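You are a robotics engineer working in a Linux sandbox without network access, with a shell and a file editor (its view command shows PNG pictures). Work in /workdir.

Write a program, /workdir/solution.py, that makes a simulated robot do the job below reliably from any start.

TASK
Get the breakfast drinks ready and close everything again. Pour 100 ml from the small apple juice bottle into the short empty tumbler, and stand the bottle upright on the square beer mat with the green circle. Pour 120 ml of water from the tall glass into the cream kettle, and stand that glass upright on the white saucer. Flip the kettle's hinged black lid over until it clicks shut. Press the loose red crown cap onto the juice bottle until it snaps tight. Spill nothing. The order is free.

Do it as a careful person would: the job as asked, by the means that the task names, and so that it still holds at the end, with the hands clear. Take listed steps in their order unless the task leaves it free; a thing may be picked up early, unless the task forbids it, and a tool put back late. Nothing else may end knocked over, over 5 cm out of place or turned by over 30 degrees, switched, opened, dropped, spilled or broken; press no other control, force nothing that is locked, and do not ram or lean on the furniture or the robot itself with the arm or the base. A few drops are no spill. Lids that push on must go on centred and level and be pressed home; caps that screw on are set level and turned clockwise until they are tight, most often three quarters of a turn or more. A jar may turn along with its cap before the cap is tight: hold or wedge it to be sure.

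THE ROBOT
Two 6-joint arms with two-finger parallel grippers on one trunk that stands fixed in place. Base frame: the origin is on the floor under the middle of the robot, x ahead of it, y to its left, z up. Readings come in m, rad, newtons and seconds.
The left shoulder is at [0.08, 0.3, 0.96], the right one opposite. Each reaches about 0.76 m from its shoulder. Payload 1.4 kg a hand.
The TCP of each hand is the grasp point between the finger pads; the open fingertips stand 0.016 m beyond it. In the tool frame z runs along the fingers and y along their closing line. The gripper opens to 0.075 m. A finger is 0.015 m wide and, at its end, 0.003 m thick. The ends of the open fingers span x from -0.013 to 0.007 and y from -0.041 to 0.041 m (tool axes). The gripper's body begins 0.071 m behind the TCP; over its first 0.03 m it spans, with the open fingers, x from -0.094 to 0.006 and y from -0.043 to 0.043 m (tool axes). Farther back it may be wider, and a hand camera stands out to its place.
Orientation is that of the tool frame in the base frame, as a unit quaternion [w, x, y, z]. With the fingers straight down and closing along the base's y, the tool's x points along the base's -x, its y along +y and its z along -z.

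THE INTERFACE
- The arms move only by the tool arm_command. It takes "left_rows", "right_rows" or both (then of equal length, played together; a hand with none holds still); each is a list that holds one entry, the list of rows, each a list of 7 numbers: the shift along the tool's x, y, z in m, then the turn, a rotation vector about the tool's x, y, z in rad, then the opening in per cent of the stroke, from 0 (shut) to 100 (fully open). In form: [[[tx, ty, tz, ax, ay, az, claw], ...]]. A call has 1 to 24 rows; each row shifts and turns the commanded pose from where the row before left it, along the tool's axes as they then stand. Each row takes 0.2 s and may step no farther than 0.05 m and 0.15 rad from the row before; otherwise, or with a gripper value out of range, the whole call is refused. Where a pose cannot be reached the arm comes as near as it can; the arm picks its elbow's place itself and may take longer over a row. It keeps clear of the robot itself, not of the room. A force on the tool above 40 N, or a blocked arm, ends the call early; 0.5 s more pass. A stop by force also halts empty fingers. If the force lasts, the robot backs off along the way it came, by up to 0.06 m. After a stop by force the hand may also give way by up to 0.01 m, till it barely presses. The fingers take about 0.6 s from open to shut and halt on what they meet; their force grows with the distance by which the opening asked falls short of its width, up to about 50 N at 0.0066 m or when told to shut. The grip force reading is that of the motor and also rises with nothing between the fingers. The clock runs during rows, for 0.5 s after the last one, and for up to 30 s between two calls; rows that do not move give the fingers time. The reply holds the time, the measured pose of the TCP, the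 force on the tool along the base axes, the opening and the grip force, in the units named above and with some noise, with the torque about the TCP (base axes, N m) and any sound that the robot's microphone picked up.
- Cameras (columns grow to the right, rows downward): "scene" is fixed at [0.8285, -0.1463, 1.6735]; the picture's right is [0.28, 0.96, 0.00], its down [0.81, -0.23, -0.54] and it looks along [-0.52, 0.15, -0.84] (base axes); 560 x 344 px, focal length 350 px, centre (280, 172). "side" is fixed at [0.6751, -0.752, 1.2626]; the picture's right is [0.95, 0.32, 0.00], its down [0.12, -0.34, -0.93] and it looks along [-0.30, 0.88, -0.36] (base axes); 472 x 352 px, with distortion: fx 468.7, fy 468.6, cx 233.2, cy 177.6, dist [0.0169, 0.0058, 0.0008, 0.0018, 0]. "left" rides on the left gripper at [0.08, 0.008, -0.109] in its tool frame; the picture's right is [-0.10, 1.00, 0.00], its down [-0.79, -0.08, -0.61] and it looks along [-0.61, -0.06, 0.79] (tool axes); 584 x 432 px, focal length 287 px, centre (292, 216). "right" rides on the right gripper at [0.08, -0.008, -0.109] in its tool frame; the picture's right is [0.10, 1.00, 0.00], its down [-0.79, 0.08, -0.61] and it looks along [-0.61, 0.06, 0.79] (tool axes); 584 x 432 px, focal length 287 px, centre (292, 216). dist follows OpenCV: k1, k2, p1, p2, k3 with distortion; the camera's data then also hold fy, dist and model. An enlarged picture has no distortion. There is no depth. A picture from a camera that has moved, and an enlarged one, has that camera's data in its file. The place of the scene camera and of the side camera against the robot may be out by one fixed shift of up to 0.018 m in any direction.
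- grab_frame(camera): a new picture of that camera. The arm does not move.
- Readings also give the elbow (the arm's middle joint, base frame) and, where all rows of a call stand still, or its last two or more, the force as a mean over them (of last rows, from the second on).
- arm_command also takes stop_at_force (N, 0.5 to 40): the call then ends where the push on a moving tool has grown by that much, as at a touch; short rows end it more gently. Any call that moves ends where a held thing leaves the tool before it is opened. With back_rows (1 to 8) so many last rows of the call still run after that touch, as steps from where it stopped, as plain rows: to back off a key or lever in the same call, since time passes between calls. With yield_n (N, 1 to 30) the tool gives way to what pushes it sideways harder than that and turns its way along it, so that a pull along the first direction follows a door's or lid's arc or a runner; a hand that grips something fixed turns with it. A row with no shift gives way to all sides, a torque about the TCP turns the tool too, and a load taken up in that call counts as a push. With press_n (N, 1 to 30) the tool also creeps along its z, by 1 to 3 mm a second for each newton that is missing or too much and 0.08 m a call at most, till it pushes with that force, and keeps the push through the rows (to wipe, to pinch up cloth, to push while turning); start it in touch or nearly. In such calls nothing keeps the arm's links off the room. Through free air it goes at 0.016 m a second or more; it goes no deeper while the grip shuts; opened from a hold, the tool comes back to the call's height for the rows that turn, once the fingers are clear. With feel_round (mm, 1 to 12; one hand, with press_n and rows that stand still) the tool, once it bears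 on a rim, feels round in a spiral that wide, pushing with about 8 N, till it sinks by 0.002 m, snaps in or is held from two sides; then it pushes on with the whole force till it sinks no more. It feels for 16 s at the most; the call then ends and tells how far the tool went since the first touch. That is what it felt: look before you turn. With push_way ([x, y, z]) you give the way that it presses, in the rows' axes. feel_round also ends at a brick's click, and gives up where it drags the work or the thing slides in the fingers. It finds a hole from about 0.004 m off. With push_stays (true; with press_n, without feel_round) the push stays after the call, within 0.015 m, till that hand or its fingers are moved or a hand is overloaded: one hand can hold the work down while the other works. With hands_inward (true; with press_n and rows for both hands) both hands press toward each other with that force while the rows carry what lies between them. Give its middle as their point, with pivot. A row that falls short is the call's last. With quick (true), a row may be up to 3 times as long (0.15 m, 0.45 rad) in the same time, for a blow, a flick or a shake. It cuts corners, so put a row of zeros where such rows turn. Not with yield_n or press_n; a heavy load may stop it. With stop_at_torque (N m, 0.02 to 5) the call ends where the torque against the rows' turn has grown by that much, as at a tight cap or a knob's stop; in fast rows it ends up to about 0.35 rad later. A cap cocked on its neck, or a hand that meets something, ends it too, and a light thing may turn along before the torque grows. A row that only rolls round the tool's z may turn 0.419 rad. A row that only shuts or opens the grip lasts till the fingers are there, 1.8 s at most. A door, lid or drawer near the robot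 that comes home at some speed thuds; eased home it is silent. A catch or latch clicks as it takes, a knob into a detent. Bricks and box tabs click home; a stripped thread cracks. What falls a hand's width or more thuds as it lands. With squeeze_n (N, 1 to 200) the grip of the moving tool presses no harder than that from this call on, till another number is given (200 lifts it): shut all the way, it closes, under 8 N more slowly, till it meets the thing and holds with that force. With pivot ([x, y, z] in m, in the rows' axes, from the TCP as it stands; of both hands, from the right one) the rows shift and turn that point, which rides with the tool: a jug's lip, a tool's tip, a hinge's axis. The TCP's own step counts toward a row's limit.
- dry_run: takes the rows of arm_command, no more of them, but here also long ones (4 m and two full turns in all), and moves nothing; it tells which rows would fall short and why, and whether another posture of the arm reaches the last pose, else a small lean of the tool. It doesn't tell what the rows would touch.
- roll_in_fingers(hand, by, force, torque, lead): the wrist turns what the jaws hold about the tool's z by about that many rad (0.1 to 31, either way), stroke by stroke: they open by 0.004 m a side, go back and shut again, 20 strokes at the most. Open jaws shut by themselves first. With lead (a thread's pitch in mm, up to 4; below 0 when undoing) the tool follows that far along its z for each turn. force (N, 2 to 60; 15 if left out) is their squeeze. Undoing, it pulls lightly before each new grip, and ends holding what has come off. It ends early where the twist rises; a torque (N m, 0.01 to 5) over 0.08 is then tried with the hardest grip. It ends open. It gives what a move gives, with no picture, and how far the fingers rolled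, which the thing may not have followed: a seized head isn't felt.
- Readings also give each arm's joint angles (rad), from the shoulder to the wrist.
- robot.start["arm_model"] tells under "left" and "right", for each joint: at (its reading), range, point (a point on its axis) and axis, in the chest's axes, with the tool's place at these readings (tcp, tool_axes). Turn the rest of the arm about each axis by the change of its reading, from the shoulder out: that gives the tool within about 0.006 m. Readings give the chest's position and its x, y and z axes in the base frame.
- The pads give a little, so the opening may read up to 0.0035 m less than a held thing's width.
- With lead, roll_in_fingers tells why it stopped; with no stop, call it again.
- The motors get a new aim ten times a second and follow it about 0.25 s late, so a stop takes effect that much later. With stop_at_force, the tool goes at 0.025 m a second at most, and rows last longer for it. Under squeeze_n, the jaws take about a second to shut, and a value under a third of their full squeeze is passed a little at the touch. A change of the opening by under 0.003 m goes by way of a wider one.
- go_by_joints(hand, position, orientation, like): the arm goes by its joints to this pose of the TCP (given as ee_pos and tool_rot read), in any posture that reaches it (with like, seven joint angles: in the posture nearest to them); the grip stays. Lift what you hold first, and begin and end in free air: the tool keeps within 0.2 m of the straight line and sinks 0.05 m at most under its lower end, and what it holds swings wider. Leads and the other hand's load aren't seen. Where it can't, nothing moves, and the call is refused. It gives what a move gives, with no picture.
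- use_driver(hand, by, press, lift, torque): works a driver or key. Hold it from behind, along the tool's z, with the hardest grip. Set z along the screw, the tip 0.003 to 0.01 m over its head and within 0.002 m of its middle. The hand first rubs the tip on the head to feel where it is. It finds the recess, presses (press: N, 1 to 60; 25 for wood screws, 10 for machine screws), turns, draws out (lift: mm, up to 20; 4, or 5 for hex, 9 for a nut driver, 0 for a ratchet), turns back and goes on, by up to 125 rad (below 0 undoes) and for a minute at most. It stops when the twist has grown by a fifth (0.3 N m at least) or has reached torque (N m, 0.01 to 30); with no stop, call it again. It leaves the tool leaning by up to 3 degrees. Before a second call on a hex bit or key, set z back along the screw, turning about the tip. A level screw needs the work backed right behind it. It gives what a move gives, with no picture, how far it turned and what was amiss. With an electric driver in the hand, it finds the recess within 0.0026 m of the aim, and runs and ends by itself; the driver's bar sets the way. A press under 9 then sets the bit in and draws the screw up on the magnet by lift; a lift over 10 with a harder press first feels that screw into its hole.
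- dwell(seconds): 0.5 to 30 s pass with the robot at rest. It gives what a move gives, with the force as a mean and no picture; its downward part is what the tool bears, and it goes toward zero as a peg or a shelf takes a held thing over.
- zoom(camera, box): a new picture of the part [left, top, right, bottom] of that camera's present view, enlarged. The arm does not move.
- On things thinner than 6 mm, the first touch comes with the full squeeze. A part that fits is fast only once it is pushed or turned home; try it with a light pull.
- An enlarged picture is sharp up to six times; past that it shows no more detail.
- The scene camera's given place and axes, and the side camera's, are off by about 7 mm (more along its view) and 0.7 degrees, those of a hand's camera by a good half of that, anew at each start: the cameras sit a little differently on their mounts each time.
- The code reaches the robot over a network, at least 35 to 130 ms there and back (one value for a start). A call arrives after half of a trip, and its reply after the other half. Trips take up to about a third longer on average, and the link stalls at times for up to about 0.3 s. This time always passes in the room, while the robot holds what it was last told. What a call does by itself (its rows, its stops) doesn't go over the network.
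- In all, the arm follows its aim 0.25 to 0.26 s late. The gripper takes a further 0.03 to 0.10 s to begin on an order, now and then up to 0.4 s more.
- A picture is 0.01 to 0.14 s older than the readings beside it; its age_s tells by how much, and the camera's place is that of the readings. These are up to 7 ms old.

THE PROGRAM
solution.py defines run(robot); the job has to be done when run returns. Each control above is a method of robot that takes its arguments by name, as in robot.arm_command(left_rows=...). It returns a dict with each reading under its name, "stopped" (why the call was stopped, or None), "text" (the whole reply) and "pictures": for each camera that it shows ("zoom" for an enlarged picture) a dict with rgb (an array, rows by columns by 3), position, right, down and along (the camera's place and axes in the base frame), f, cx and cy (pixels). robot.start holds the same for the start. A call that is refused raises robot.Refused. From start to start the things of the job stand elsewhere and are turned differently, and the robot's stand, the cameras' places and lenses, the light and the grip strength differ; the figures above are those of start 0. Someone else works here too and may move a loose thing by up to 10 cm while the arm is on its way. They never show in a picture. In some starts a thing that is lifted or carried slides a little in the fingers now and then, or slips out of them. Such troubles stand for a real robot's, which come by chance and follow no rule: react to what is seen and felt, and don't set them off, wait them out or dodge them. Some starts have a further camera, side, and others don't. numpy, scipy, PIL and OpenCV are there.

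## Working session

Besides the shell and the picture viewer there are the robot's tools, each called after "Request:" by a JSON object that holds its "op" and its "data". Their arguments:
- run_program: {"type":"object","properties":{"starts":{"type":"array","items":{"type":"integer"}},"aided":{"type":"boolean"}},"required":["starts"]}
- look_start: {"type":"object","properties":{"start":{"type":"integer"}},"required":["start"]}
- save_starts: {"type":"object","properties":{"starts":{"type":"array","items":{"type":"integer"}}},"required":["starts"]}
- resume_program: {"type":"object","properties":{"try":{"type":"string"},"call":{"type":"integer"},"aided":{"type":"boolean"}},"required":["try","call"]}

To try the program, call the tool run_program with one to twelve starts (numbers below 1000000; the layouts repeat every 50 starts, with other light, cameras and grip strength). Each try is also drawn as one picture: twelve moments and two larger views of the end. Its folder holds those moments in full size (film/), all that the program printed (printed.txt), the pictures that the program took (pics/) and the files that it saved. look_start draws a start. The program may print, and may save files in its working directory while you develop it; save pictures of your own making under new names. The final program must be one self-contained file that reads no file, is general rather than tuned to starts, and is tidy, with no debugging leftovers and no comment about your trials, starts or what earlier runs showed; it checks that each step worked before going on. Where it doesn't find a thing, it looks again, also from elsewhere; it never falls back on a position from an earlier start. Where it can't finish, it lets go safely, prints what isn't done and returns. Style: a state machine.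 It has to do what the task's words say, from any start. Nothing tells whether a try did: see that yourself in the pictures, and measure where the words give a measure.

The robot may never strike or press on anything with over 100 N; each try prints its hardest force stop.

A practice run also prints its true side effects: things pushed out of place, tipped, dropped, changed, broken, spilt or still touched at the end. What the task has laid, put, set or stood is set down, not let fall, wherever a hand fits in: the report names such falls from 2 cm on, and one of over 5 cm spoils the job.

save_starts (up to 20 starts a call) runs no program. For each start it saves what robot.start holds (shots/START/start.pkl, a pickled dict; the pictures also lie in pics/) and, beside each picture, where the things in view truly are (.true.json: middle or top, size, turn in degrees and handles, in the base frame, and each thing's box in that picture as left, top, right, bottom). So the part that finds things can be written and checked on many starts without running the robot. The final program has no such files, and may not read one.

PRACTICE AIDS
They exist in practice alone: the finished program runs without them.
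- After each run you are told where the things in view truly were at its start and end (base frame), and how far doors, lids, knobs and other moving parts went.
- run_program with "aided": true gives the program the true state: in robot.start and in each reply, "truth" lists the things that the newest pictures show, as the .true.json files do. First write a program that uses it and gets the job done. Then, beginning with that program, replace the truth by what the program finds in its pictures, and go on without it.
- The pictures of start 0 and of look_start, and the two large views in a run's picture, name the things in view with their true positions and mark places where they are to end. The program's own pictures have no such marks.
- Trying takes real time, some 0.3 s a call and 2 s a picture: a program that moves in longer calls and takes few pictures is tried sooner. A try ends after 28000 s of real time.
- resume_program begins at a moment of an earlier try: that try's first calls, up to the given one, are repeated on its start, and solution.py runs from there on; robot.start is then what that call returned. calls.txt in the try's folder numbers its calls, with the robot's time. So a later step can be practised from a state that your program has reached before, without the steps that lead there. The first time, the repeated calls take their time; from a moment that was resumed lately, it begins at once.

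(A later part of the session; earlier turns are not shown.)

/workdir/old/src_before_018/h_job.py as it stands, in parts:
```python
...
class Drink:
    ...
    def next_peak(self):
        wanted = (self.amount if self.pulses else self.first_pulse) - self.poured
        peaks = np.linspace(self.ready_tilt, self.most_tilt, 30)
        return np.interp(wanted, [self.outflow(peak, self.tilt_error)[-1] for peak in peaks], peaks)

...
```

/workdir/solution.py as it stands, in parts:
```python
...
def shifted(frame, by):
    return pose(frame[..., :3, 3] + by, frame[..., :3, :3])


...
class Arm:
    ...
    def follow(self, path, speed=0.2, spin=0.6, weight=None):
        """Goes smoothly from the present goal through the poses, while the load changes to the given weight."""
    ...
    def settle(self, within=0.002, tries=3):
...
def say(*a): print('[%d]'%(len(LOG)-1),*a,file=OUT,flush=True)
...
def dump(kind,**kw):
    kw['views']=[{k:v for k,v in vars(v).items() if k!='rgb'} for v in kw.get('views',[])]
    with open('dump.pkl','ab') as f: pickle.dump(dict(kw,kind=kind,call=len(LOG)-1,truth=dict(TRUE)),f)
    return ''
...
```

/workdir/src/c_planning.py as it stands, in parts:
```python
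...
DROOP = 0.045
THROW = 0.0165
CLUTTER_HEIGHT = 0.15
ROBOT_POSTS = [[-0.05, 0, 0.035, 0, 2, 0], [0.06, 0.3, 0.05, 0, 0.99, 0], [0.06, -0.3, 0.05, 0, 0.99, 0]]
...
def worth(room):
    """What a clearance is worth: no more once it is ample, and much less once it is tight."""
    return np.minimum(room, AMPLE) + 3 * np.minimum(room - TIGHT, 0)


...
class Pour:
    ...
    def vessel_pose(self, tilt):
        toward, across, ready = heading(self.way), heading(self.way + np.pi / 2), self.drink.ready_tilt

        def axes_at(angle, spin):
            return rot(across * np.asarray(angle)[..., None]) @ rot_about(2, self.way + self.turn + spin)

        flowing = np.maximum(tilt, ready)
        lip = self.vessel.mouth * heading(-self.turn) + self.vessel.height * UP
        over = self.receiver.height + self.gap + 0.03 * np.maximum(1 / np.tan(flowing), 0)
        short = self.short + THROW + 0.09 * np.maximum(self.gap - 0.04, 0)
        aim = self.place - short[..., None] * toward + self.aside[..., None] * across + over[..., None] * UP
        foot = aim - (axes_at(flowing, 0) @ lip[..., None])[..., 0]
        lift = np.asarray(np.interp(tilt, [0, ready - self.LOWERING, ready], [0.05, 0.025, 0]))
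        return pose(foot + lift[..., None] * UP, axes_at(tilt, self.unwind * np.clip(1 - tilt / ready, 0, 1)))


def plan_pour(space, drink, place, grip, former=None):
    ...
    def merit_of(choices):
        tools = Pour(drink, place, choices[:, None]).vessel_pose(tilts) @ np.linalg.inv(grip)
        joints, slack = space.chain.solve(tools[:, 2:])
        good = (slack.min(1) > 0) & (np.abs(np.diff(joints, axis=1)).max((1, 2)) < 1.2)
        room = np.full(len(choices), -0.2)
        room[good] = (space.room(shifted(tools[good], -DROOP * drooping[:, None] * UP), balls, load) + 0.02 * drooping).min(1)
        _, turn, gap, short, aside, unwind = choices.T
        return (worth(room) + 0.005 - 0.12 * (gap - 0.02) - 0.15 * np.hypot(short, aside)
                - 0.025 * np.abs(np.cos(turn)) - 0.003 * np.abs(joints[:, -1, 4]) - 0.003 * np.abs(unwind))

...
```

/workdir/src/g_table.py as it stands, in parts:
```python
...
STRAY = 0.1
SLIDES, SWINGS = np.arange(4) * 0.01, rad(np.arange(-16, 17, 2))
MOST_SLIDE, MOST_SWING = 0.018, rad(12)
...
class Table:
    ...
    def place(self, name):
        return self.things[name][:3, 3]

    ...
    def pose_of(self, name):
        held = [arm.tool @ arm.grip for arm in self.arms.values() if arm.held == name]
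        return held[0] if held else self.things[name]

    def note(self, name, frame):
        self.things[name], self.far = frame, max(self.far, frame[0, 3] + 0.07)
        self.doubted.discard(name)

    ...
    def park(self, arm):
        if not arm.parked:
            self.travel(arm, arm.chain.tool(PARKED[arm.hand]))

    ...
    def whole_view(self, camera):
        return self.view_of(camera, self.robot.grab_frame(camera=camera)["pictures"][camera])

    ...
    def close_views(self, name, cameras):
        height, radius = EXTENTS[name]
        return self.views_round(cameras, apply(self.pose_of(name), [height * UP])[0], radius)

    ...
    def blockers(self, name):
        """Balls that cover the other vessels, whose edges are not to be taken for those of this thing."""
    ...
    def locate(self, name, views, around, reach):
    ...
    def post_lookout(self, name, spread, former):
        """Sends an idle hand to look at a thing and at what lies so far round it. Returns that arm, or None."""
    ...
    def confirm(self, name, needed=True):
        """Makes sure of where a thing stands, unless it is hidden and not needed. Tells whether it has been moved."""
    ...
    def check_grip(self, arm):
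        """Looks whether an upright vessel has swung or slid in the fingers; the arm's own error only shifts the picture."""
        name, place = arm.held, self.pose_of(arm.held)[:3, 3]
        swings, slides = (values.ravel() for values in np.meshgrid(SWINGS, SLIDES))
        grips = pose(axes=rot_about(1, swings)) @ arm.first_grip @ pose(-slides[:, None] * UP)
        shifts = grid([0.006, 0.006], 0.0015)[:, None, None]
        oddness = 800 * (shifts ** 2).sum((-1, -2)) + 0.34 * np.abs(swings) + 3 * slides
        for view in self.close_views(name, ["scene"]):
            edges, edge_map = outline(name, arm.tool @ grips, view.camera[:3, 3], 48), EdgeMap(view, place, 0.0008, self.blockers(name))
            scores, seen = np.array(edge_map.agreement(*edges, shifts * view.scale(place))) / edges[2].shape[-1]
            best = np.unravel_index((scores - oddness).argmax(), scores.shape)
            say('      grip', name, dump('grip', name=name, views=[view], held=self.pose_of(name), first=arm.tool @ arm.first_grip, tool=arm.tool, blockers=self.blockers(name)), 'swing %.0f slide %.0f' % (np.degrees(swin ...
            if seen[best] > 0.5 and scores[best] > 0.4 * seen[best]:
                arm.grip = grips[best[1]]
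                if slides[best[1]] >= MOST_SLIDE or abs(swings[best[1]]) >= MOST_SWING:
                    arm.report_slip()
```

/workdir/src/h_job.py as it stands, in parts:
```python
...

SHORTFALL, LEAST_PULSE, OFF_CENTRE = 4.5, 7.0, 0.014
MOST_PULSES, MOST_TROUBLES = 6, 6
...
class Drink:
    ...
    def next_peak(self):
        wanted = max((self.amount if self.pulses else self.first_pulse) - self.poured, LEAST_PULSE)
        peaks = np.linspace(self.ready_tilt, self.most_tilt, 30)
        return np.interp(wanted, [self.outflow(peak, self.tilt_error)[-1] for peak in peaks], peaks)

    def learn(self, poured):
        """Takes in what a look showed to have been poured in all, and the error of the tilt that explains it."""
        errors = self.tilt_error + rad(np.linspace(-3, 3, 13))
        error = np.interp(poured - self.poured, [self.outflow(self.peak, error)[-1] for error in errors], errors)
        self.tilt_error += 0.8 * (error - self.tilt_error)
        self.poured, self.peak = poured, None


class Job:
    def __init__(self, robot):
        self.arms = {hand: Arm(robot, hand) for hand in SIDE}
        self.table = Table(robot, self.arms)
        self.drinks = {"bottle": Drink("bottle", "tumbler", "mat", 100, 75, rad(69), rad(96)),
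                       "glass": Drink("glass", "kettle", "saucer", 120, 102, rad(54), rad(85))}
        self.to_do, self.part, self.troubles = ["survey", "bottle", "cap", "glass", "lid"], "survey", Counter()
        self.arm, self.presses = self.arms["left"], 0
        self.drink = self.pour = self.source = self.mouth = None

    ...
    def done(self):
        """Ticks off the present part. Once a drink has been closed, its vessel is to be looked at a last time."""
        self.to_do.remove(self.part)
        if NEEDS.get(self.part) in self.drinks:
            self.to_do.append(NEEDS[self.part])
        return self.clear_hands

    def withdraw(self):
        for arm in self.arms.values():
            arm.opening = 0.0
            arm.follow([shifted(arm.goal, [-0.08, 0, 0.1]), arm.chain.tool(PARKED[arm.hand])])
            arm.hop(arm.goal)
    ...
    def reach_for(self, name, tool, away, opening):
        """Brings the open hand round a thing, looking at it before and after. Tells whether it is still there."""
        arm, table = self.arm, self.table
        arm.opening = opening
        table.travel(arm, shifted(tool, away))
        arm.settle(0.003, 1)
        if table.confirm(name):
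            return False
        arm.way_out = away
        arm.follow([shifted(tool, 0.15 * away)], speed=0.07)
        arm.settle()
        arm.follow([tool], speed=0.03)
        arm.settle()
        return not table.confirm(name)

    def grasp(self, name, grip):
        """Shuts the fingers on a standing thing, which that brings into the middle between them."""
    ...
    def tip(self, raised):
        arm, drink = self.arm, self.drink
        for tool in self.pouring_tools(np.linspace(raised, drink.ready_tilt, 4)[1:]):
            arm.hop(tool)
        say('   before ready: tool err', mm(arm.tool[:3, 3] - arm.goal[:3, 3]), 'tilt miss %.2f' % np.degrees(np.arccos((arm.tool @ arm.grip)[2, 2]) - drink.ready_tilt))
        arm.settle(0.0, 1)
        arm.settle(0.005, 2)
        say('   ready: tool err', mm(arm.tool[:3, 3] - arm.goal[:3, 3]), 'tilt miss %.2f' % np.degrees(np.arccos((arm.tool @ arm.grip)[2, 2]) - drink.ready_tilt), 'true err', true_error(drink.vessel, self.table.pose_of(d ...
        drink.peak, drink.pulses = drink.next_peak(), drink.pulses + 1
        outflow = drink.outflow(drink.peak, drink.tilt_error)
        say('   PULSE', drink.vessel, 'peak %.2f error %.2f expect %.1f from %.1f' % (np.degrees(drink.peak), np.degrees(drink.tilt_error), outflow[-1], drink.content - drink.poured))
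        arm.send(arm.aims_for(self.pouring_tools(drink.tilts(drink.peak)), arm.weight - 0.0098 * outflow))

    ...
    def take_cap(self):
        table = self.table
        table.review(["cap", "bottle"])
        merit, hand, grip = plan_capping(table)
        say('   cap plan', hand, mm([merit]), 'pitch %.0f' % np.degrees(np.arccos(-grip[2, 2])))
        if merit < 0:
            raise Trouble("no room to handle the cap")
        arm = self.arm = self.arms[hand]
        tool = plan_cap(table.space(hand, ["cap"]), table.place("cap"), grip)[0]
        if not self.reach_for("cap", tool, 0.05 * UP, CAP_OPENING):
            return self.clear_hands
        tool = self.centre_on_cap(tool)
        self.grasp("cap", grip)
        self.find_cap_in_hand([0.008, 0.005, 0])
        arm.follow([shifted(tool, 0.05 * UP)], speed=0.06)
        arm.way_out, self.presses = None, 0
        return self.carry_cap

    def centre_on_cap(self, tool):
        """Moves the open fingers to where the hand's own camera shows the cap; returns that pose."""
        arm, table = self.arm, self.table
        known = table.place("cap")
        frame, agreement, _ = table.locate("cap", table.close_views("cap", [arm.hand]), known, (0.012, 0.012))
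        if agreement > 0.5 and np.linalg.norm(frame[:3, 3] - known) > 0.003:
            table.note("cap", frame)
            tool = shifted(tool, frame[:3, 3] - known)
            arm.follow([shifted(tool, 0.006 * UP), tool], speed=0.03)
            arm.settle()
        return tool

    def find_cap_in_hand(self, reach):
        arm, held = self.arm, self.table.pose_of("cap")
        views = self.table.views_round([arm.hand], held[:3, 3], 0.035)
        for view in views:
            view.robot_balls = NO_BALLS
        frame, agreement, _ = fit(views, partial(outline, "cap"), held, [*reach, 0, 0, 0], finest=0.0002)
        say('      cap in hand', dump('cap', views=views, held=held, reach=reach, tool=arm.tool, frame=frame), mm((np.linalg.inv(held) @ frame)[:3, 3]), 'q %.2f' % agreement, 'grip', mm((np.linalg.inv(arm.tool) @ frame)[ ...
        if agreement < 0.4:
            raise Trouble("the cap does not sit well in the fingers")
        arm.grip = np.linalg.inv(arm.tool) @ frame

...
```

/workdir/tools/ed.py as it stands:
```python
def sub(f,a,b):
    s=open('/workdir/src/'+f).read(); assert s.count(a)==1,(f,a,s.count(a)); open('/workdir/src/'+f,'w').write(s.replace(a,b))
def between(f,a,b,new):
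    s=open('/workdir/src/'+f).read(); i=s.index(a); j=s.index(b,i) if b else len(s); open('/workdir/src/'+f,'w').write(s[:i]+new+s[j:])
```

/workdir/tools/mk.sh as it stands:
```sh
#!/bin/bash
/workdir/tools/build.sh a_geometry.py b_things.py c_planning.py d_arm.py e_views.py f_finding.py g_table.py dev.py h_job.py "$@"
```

```bash
cd /workdir && python3 - <<'E'
exec(open('tools/ed.py').read())
sub('c_planning.py',"short = self.short + THROW + 0.09 * np.maximum(self.gap - 0.04, 0)","short = self.short + THROW * np.sqrt(2 * self.gap / 9.81)")
sub('c_planning.py','THROW = 0.0165\n','THROW = 0.18\n')
sub('c_planning.py',"return (worth(room) + 0.005 - 0.12","return (worth(np.minimum(room, 0.024)) + 0.015 - 0.12")
sub('h_job.py','SHORTFALL, LEAST_PULSE, OFF_CENTRE = 4.5, 7.0, 0.014','SHORTFALL, TELLING_PULSE, OFF_CENTRE = 5.5, 14.0, 0.011')
sub('h_job.py',"wanted = max((self.amount if self.pulses else self.first_pulse) - self.poured, LEAST_PULSE)","wanted = (self.amount if self.pulses else self.first_pulse) - self.poured")
sub('h_job.py',"self.tilt_error += 0.8 * (error - self.tilt_error)","self.tilt_error += (error - self.tilt_error) * (0.8 if self.pulses == 1 else 0.35)")
sub('h_job.py','SHORTFALL, TELLING_PULSE, OFF_CENTRE = 5.5, 14.0, 0.011','SHORTFALL, OFF_CENTRE = 5.5, 0.012')
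sub('h_job.py','"saucer", 120, 102,','"saucer", 120, 90,')
sub('h_job.py','"mat", 100, 75,','"mat", 100, 72,')
sub('h_job.py','''Brings the open hand round a thing, looking''','''Brings the open hand nearly to a grip on a thing, looking''')
sub('h_job.py','''        arm.settle()
        arm.follow([tool], speed=0.03)
        arm.settle()
        return not table.confirm(name)''','''        arm.settle()
        return not table.confirm(name)''')
sub('h_job.py','''            return self.clear_hands
        self.grasp(name, grip)
''','''            return self.clear_hands
        self.arm.follow([tool], speed=0.03)
        self.arm.settle()
        self.grasp(name, grip)
        say('      ref', dump('ref', name=name, views=[table.whole_view(hand)], held=table.pose_of(name), tool=self.arm.tool, width=self.arm.width))
''')
sub('h_job.py','''        tool = self.centre_on_cap(tool)
''','''        tool = shifted(tool, self.centre_on_cap())
        arm.follow([tool], speed=0.03)
''')
between('h_job.py','    def centre_on_cap(','    def find_cap_in_hand(','''    def centre_on_cap(self):
        """Moves the open fingers to over where the hand's own camera shows the cap; returns that shift."""
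        arm, table = self.arm, self.table
        frame, agreement, _ = table.locate("cap", table.close_views("cap", [arm.hand]), table.place("cap"), (0.012, 0.012))
        shift = frame[:3, 3] - table.place("cap")
        if agreement < 0.5 or np.linalg.norm(shift) < 0.004:
            return np.zeros(3)
        table.note("cap", frame)
        arm.follow([shifted(arm.goal, shift)], speed=0.03)
        arm.settle()
        return shift

''')
sub('g_table.py','''        swings, slides = (values.ravel()''','''        say('      hand', dump('hand', name=name, views=[self.whole_view(arm.hand)], first=arm.tool @ arm.first_grip, tool=arm.tool, width=arm.width))
        swings, slides = (values.ravel()''')
sub('g_table.py',"SLIDES, SWINGS = np.arange(4) * 0.01,","SLIDES, SWINGS = np.array([0, 0.025]),")
sub('h_job.py',"""        drink.peak, drink.pulses = drink.next_peak()""","""        say('      hand', dump('hand', name=drink.vessel, views=[self.table.whole_view(arm.hand)], first=arm.tool @ arm.first_grip, tool=arm.tool, width=arm.width))
        drink.peak, drink.pulses = drink.next_peak()""")
E
cat > src/ref.py <<'E'


_finish=Job.finish
def finish(self):
    T=self.table
    for name,d in (('tumbler',self.drinks['bottle']),('glass',self.drinks['glass'])):
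        former=[]; views=T.close_views(name,['scene'])
        try:
            for _ in range(2):
                a=T.post_lookout(name,0,former)
                if a: views+=T.close_views(name,[a.hand]); T.park(a)
        except Trouble as t: say('ref trouble',t)
        say('FINAL',name,dump('final',name=name,views=views,frame=T.things[name],blockers=T.blockers(name),content=d.content,poured=d.poured))
    return _finish(self)
Job.finish=finish
E
tools/mk.sh ref.py && python3 -m py_compile solution.py
```

```text
(no output)
```

Request:
{"op": "run_program", "data": {"starts": [1,3,5,9,17,20,22,26,34,29], "aided": true}}

```text
start 1: the program ran to its end; ended at 458 s after 367 calls; force stops 0; side effects: none; picture: runs/020_start1/film.png
truly, at the start (base frame, m): apple juice bottle middle [0.444, 0.188, 0.841], turned -75.0 degrees; whisky tumbler middle [0.571, 0.162, 0.79], turned 123.0 degrees; beer mat middle [0.416, 0.303, 0.747], turned -80.0 degrees; highball glass middle [0.545, 0.047, 0.821], turned -138.0 degrees; kettle middle [0.553, -0.143, 0.844], turned 23.0 degrees; left saucer middle [0.281, -0.187, 0.753], turned -2.0 degrees; kettle lid middle [0.573, -0.134, 1.002], turned to 81.8 degrees (shut 0.0, open 82.0); crown cap middle [0.3, 0.11, 0.75], turned 90.0 degrees; kettle switch middle [0.613, -0.222, 0.768], turned to 0.0 degrees (shut 0.0, open 14.0); table menu middle [0.77, 0.19, 0.816], turned -90.0 degrees
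truly, at the end (base frame, m): apple juice bottle middle [0.412, 0.304, 0.843], turned -53.0 degrees; whisky tumbler middle [0.571, 0.162, 0.79], turned 123.0 degrees; beer mat middle [0.416, 0.303, 0.747], turned -80.0 degrees; highball glass middle [0.281, -0.19, 0.827], turned 162.0 degrees; kettle middle [0.553, -0.143, 0.844], turned 23.0 degrees; left saucer middle [0.281, -0.187, 0.753], turned -2.0 degrees; kettle lid middle [0.527, -0.153, 0.945], turned to -0.0 degrees (shut 0.0, open 82.0); crown cap middle [0.412, 0.304, 0.938], turned 135.0 degrees
truly, parts that move: kettle lid turns from 0 (shut) to 82 (open) degrees: 81.8 at the start, -0 to 81.8 on the way, -0 at the end; kettle switch turns from 0 (shut) to 14 (open) degrees: 0 at the start, 0 to 0 on the way, 0 at the end
All done.
Poured 104 ml of 100 ml into the tumbler.
Poured 116 ml of 120 ml into the kettle.

start 3: the program ran to its end; ended at 476 s after 365 calls; force stops 0; side effects: none; picture: runs/020_start3/film.png
truly, at the start (base frame, m): apple juice bottle middle [0.581, 0.209, 0.841], turned -124.0 degrees; whisky tumbler middle [0.593, 0.385, 0.79], turned -1.0 degrees; beer mat middle [0.383, 0.319, 0.747], turned 109.0 degrees; highball glass middle [0.427, 0.112, 0.821], turned -32.0 degrees; kettle middle [0.544, -0.112, 0.844], turned -176.0 degrees; left saucer middle [0.316, -0.094, 0.753], turned 108.0 degrees; kettle lid middle [0.522, -0.114, 1.002], turned to 81.8 degrees (shut 0.0, open 82.0); crown cap middle [0.35, 0.16, 0.75], turned 90.0 degrees; kettle switch middle [0.514, -0.017, 0.768], turned to 0.0 degrees (shut 0.0, open 14.0); table menu middle [0.82, 0.24, 0.816], turned -90.0 degrees
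truly, at the end (base frame, m): apple juice bottle middle [0.396, 0.32, 0.843], turned -77.0 degrees; whisky tumbler middle [0.593, 0.385, 0.79], turned -1.0 degrees; beer mat middle [0.383, 0.319, 0.747], turned 109.0 degrees; highball glass middle [0.319, -0.087, 0.828], turned 12.0 degrees; kettle middle [0.544, -0.112, 0.844], turned -176.0 degrees; left saucer middle [0.316, -0.094, 0.753], turned 108.0 degrees; kettle lid middle [0.572, -0.111, 0.945], turned to -0.0 degrees (shut 0.0, open 82.0); crown cap middle [0.396, 0.32, 0.938], turned -114.0 degrees
truly, parts that move: kettle lid turns from 0 (shut) to 82 (open) degrees: 81.8 at the start, -0 to 81.8 on the way, -0 at the end; kettle switch turns from 0 (shut) to 14 (open) degrees: 0 at the start, 0 to 0 on the way, 0 at the end
All done.
Poured 103 ml of 100 ml into the tumbler.
Poured 115 ml of 120 ml into the kettle.

start 5: the program ran to its end; ended at 413 s after 312 calls; force stops 0; side effects: spilled 6 ml or g; something was spilt; picture: runs/020_start5/film.png
truly, at the start (base frame, m): apple juice bottle middle [0.667, 0.086, 0.841], turned 19.0 degrees; whisky tumbler middle [0.694, 0.211, 0.79], turned -106.0 degrees; beer mat middle [0.486, 0.241, 0.747], turned -104.0 degrees; highball glass middle [0.537, 0.128, 0.821], turned 74.0 degrees; kettle middle [0.621, -0.121, 0.844], turned 128.0 degrees; left saucer middle [0.322, -0.082, 0.753], turned 18.0 degrees; kettle lid middle [0.607, -0.104, 1.002], turned to 81.8 degrees (shut 0.0, open 82.0); crown cap middle [0.35, 0.11, 0.75], turned 90.0 degrees; kettle switch middle [0.683, -0.043, 0.768], turned to 0.0 degrees (shut 0.0, open 14.0); table menu middle [0.82, 0.19, 0.816], turned -90.0 degrees
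truly, at the end (base frame, m): apple juice bottle middle [0.477, 0.24, 0.843], turned 16.0 degrees; whisky tumbler middle [0.694, 0.211, 0.79], turned -106.0 degrees; beer mat middle [0.486, 0.241, 0.747], turned -104.0 degrees; highball glass middle [0.325, -0.083, 0.827], turned 101.0 degrees; kettle middle [0.621, -0.121, 0.844], turned 128.0 degrees; left saucer middle [0.322, -0.082, 0.753], turned 17.0 degrees; kettle lid middle [0.637, -0.144, 0.945], turned to -0.0 degrees (shut 0.0, open 82.0); crown cap middle [0.477, 0.24, 0.938], turned 117.0 degrees
truly, parts that move: kettle lid turns from 0 (shut) to 82 (open) degrees: 81.8 at the start, -0 to 81.8 on the way, -0 at the end; kettle switch turns from 0 (shut) to 14 (open) degrees: 0 at the start, 0 to 0 on the way, 0 at the end
All done.
Poured 104 ml of 100 ml into the tumbler.
Poured 117 ml of 120 ml into the kettle.

start 9: the program ran to its end; ended at 492 s after 389 calls; force stops 0; side effects: none; picture: runs/020_start9/film.png
truly, at the start (base frame, m): apple juice bottle middle [0.646, -0.024, 0.841], turned -76.0 degrees; whisky tumbler middle [0.739, 0.278, 0.79], turned -143.0 degrees; beer mat middle [0.472, 0.236, 0.747], turned -87.0 degrees; highball glass middle [0.551, -0.028, 0.821], turned 102.0 degrees; kettle middle [0.672, -0.23, 0.844], turned -3.0 degrees; left saucer middle [0.45, -0.232, 0.753], turned 52.0 degrees; kettle lid middle [0.694, -0.231, 1.002], turned to 81.8 degrees (shut 0.0, open 82.0); crown cap middle [0.4, 0.06, 0.75], turned 90.0 degrees; kettle switch middle [0.691, -0.328, 0.768], turned to 0.0 degrees (shut 0.0, open 14.0)
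truly, at the end (base frame, m): apple juice bottle middle [0.471, 0.235, 0.843], turned -67.0 degrees; whisky tumbler middle [0.739, 0.278, 0.79], turned -143.0 degrees; beer mat middle [0.472, 0.236, 0.747], turned -87.0 degrees; highball glass middle [0.453, -0.228, 0.827], turned 107.0 degrees; kettle middle [0.672, -0.23, 0.844], turned -3.0 degrees; left saucer middle [0.45, -0.232, 0.753], turned 52.0 degrees; kettle lid middle [0.694, -0.231, 1.002], turned to 81.8 degrees (shut 0.0, open 82.0); crown cap middle [0.471, 0.235, 0.938], turned 118.0 degrees
truly, parts that move: kettle lid turns from 0 (shut) to 82 (open) degrees: 81.8 at the start, 81.8 to 81.8 on the way, 81.8 at the end; kettle switch turns from 0 (shut) to 14 (open) degrees: 0 at the start, 0 to 0 on the way, 0 at the end
Trouble with the glass: no room to handle the glass
Trouble with the glass: no room to handle the glass
Trouble with the glass: no room to handle the glass
Trouble with the glass: no room to handle the glass
Trouble with the glass: no room to handle the glass
Trouble with the glass: no room to handle the glass
Not done: glass, lid
Poured 98 ml of 100 ml into the tumbler.
Poured 110 ml of 120 ml into the kettle.

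start 17: the program ran to its end; ended at 348 s after 281 calls; force stops 0; side effects: none; picture: runs/020_start17/film.png
truly, at the start (base frame, m): apple juice bottle middle [0.607, 0.055, 0.841], turned 145.0 degrees; whisky tumbler middle [0.762, 0.272, 0.79], turned -41.0 degrees; beer mat middle [0.361, 0.235, 0.747], turned -70.0 degrees; highball glass middle [0.498, 0.136, 0.821], turned 3.0 degrees; kettle middle [0.593, -0.188, 0.844], turned -9.0 degrees; left saucer middle [0.361, -0.083, 0.753], turned -96.0 degrees; kettle lid middle [0.615, -0.191, 1.002], turned to 81.8 degrees (shut 0.0, open 82.0); crown cap middle [0.4, 0.11, 0.75], turned 90.0 degrees; kettle switch middle [0.602, -0.287, 0.768], turned to 0.0 degrees (shut 0.0, open 14.0)
truly, at the end (base frame, m): apple juice bottle middle [0.361, 0.235, 0.843], turned 110.0 degrees; whisky tumbler middle [0.762, 0.272, 0.79], turned -41.0 degrees; beer mat middle [0.361, 0.235, 0.747], turned -69.0 degrees; highball glass middle [0.359, -0.089, 0.827], turned -5.0 degrees; kettle middle [0.593, -0.188, 0.844], turned -9.0 degrees; left saucer middle [0.361, -0.083, 0.753], turned -96.0 degrees; kettle lid middle [0.565, -0.183, 0.945], turned to -0.0 degrees (shut 0.0, open 82.0); crown cap middle [0.361, 0.235, 0.938], turned 165.0 degrees
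truly, parts that move: kettle lid turns from 0 (shut) to 82 (open) degrees: 81.8 at the start, -0 to 81.8 on the way, -0 at the end; kettle switch turns from 0 (shut) to 14 (open) degrees: 0 at the start, 0 to 0 on the way, 0 at the end
All done.
Poured 99 ml of 100 ml into the tumbler.
Poured 115 ml of 120 ml into the kettle.

start 20: the program ran to its end; ended at 374 s after 278 calls; force stops 0; side effects: none; picture: runs/020_start20/film.png
truly, at the start (base frame, m): apple juice bottle middle [0.451, 0.236, 0.841], turned 87.0 degrees; whisky tumbler middle [0.605, 0.25, 0.79], turned 67.0 degrees; beer mat middle [0.336, 0.315, 0.747], turned -144.0 degrees; highball glass middle [0.48, 0.051, 0.821], turned 131.0 degrees; kettle middle [0.64, -0.093, 0.844], turned -103.0 degrees; left saucer middle [0.323, -0.026, 0.753], turned -5.0 degrees; kettle lid middle [0.636, -0.114, 1.002], turned to 81.8 degrees (shut 0.0, open 82.0); crown cap middle [0.35, 0.11, 0.75], turned 90.0 degrees; kettle switch middle [0.541, -0.095, 0.768], turned to 0.0 degrees (shut 0.0, open 14.0)
truly, at the end (base frame, m): apple juice bottle middle [0.336, 0.319, 0.843], turned 138.0 degrees; whisky tumbler middle [0.605, 0.25, 0.79], turned 67.0 degrees; beer mat middle [0.336, 0.315, 0.747], turned -144.0 degrees; highball glass middle [0.32, -0.031, 0.827], turned 106.0 degrees; kettle middle [0.64, -0.093, 0.844], turned -103.0 degrees; left saucer middle [0.323, -0.026, 0.753], turned -5.0 degrees; kettle lid middle [0.647, -0.065, 0.945], turned to -0.0 degrees (shut 0.0, open 82.0); crown cap middle [0.336, 0.319, 0.938], turned 126.0 degrees
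truly, parts that move: kettle lid turns from 0 (shut) to 82 (open) degrees: 81.8 at the start, -0 to 81.8 on the way, -0 at the end; kettle switch turns from 0 (shut) to 14 (open) degrees: 0 at the start, 0 to 0 on the way, 0 at the end
All done.
Poured 100 ml of 100 ml into the tumbler.
Poured 122 ml of 120 ml into the kettle.

start 22: the program ran to its end; ended at 361 s after 294 calls; force stops 0; side effects: none; picture: runs/020_start22/film.png
truly, at the start (base frame, m): apple juice bottle middle [0.599, 0.096, 0.841], turned -93.0 degrees; whisky tumbler middle [0.614, 0.291, 0.79], turned -16.0 degrees; beer mat middle [0.375, 0.274, 0.747], turned -4.0 degrees; highball glass middle [0.541, 0.181, 0.821], turned -150.0 degrees; kettle middle [0.607, -0.122, 0.844], turned 1.0 degrees; left saucer middle [0.371, -0.098, 0.753], turned -152.0 degrees; kettle lid middle [0.629, -0.121, 1.002], turned to 81.8 degrees (shut 0.0, open 82.0); crown cap middle [0.4, 0.16, 0.75], turned 90.0 degrees; kettle switch middle [0.633, -0.218, 0.768], turned to 0.0 degrees (shut 0.0, open 14.0)
truly, at the end (base frame, m): apple juice bottle middle [0.379, 0.275, 0.843], turned -48.0 degrees; whisky tumbler middle [0.614, 0.291, 0.79], turned -16.0 degrees; beer mat middle [0.375, 0.274, 0.747], turned -4.0 degrees; highball glass middle [0.372, -0.097, 0.827], turned 176.0 degrees; kettle middle [0.607, -0.122, 0.844], turned 1.0 degrees; left saucer middle [0.371, -0.098, 0.753], turned -152.0 degrees; kettle lid middle [0.579, -0.121, 0.945], turned to -0.0 degrees (shut 0.0, open 82.0); crown cap middle [0.379, 0.275, 0.938], turned 105.0 degrees
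truly, parts that move: kettle lid turns from 0 (shut) to 82 (open) degrees: 81.8 at the start, -0 to 81.8 on the way, -0 at the end; kettle switch turns from 0 (shut) to 14 (open) degrees: 0 at the start, 0 to 0 on the way, 0 at the end
All done.
Poured 101 ml of 100 ml into the tumbler.
Poured 118 ml of 120 ml into the kettle.

start 26: the program ran to its end; ended at 365 s after 284 calls; force stops 0; side effects: none; picture: runs/020_start26/film.png
truly, at the start (base frame, m): apple juice bottle middle [0.446, 0.134, 0.841], turned 3.0 degrees; whisky tumbler middle [0.672, 0.265, 0.79], turned 84.0 degrees; beer mat middle [0.385, 0.263, 0.747], turned 76.0 degrees; highball glass middle [0.308, -0.049, 0.821], turned -128.0 degrees; kettle middle [0.538, -0.239, 0.844], turned 176.0 degrees; left saucer middle [0.288, -0.168, 0.753], turned 92.0 degrees; kettle lid middle [0.516, -0.237, 1.002], turned to 81.8 degrees (shut 0.0, open 82.0); kettle switch middle [0.521, -0.14, 0.768], turned to 0.0 degrees (shut 0.0, open 14.0); crown cap middle [0.3, 0.06, 0.75], turned 90.0 degrees; table menu middle [0.77, 0.14, 0.816], turned -90.0 degrees
truly, at the end (base frame, m): apple juice bottle middle [0.396, 0.261, 0.843], turned -18.0 degrees; whisky tumbler middle [0.672, 0.265, 0.79], turned 84.0 degrees; beer mat middle [0.385, 0.263, 0.747], turned 75.0 degrees; highball glass middle [0.287, -0.166, 0.827], turned -117.0 degrees; kettle middle [0.538, -0.239, 0.844], turned 176.0 degrees; left saucer middle [0.288, -0.168, 0.753], turned 92.0 degrees; kettle lid middle [0.566, -0.241, 0.945], turned to -0.0 degrees (shut 0.0, open 82.0); crown cap middle [0.396, 0.261, 0.938], turned 159.0 degrees
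truly, parts that move: kettle lid turns from 0 (shut) to 82 (open) degrees: 81.8 at the start, -0 to 81.8 on the way, -0 at the end; kettle switch turns from 0 (shut) to 14 (open) degrees: 0 at the start, 0 to 0 on the way, 0 at the end
All done.
Poured 96 ml of 100 ml into the tumbler.
Poured 123 ml of 120 ml into the kettle.

start 34: the program ran to its end; ended at 384 s after 286 calls; force stops 0; side effects: none; picture: runs/020_start34/film.png
truly, at the start (base frame, m): apple juice bottle middle [0.599, 0.041, 0.841], turned -55.0 degrees; whisky tumbler middle [0.533, 0.316, 0.79], turned -102.0 degrees; beer mat middle [0.392, 0.234, 0.747], turned 153.0 degrees; highball glass middle [0.362, 0.033, 0.821], turned 136.0 degrees; kettle middle [0.595, -0.095, 0.844], turned -178.0 degrees; left saucer middle [0.319, -0.184, 0.753], turned -4.0 degrees; kettle lid middle [0.573, -0.096, 1.002], turned to 81.8 degrees (shut 0.0, open 82.0); crown cap middle [0.35, 0.11, 0.75], turned 90.0 degrees; kettle switch middle [0.568, 0.001, 0.768], turned to 0.0 degrees (shut 0.0, open 14.0); table menu middle [0.82, 0.19, 0.816], turned -90.0 degrees
truly, at the end (base frame, m): apple juice bottle middle [0.392, 0.232, 0.843], turned -69.0 degrees; whisky tumbler middle [0.533, 0.316, 0.79], turned -102.0 degrees; beer mat middle [0.392, 0.234, 0.747], turned 153.0 degrees; highball glass middle [0.315, -0.178, 0.828], turned 152.0 degrees; kettle middle [0.595, -0.095, 0.844], turned -178.0 degrees; left saucer middle [0.319, -0.184, 0.753], turned -4.0 degrees; kettle lid middle [0.623, -0.095, 0.945], turned to -0.0 degrees (shut 0.0, open 82.0); crown cap middle [0.392, 0.232, 0.938], turned -91.0 degrees
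truly, parts that move: kettle lid turns from 0 (shut) to 82 (open) degrees: 81.8 at the start, -0 to 81.8 on the way, -0 at the end; kettle switch turns from 0 (shut) to 14 (open) degrees: 0 at the start, 0 to 0 on the way, 0 at the end
All done.
Poured 102 ml of 100 ml into the tumbler.
Poured 117 ml of 120 ml into the kettle.

start 29: the program ran to its end; ended at 394 s after 306 calls; force stops 0; side effects: spilled 16 ml or g; something was spilt; picture: runs/020_start29/film.png
truly, at the start (base frame, m): apple juice bottle middle [0.602, 0.188, 0.841], turned -169.0 degrees; whisky tumbler middle [0.553, 0.284, 0.79], turned 91.0 degrees; beer mat middle [0.402, 0.234, 0.747], turned 163.0 degrees; highball glass middle [0.62, -0.028, 0.821], turned -14.0 degrees; kettle middle [0.561, -0.178, 0.844], turned 176.0 degrees; left saucer middle [0.31, -0.232, 0.753], turned 84.0 degrees; kettle lid middle [0.539, -0.176, 1.002], turned to 81.8 degrees (shut 0.0, open 82.0); crown cap middle [0.35, 0.06, 0.75], turned 90.0 degrees; kettle switch middle [0.544, -0.079, 0.768], turned to 0.0 degrees (shut 0.0, open 14.0)
truly, at the end (base frame, m): apple juice bottle middle [0.402, 0.234, 0.843], turned -177.0 degrees; whisky tumbler middle [0.553, 0.284, 0.79], turned 91.0 degrees; beer mat middle [0.402, 0.234, 0.747], turned 163.0 degrees; highball glass middle [0.311, -0.229, 0.827], turned 64.0 degrees; kettle middle [0.561, -0.178, 0.844], turned 176.0 degrees; left saucer middle [0.31, -0.232, 0.753], turned 84.0 degrees; kettle lid middle [0.589, -0.18, 0.945], turned to -0.0 degrees (shut 0.0, open 82.0); crown cap middle [0.402, 0.234, 0.938], turned 120.0 degrees
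truly, parts that move: kettle lid turns from 0 (shut) to 82 (open) degrees: 81.8 at the start, -0 to 81.8 on the way, -0 at the end; kettle switch turns from 0 (shut) to 14 (open) degrees: 0 at the start, 0 to 0 on the way, 0 at the end
All done.
Poured 101 ml of 100 ml into the tumbler.
Poured 123 ml of 120 ml into the kettle.
```

```bash
cd /workdir && ls && wc -l src/* && ls runs | tail -30 && cat tools/mk.sh
```

```text
__pycache__
old
pics
runs
shots
solution.py
src
start0
tools
view
   182 src/a_geometry.py
   109 src/b_things.py
   311 src/c_planning.py
   178 src/d_arm.py
    64 src/dev.py
    52 src/devbase.py
   170 src/e_views.py
    44 src/exp1.py
    34 src/exp10.py
    34 src/exp11.py
    20 src/exp12.py
    25 src/exp13.py
    24 src/exp2.py
    15 src/exp3.py
    45 src/exp4.py
    65 src/exp5.py
    11 src/exp6.py
    32 src/exp7.py
    21 src/exp8.py
    43 src/exp9.py
    60 src/exp_arm.py
   142 src/f_finding.py
   234 src/g_table.py
   499 src/h_job.py
    60 src/kin.py
    15 src/ref.py
  2489 total
018_start1
018_start12
018_start15
018_start17
018_start18
018_start2
018_start22
018_start26
018_start3
018_start34
018_start6
018_start9
019_start0
019_start16
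019_start20
019_start23
019_start3
019_start5
019_start6
019_start7
020_start1
020_start17
020_start20
020_start22
020_start26
020_start29
020_start3
020_start34
020_start5
020_start9
#!/bin/bash
/workdir/tools/build.sh a_geometry.py b_things.py c_planning.py d_arm.py e_views.py f_finding.py g_table.py dev.py h_job.py "$@"
```

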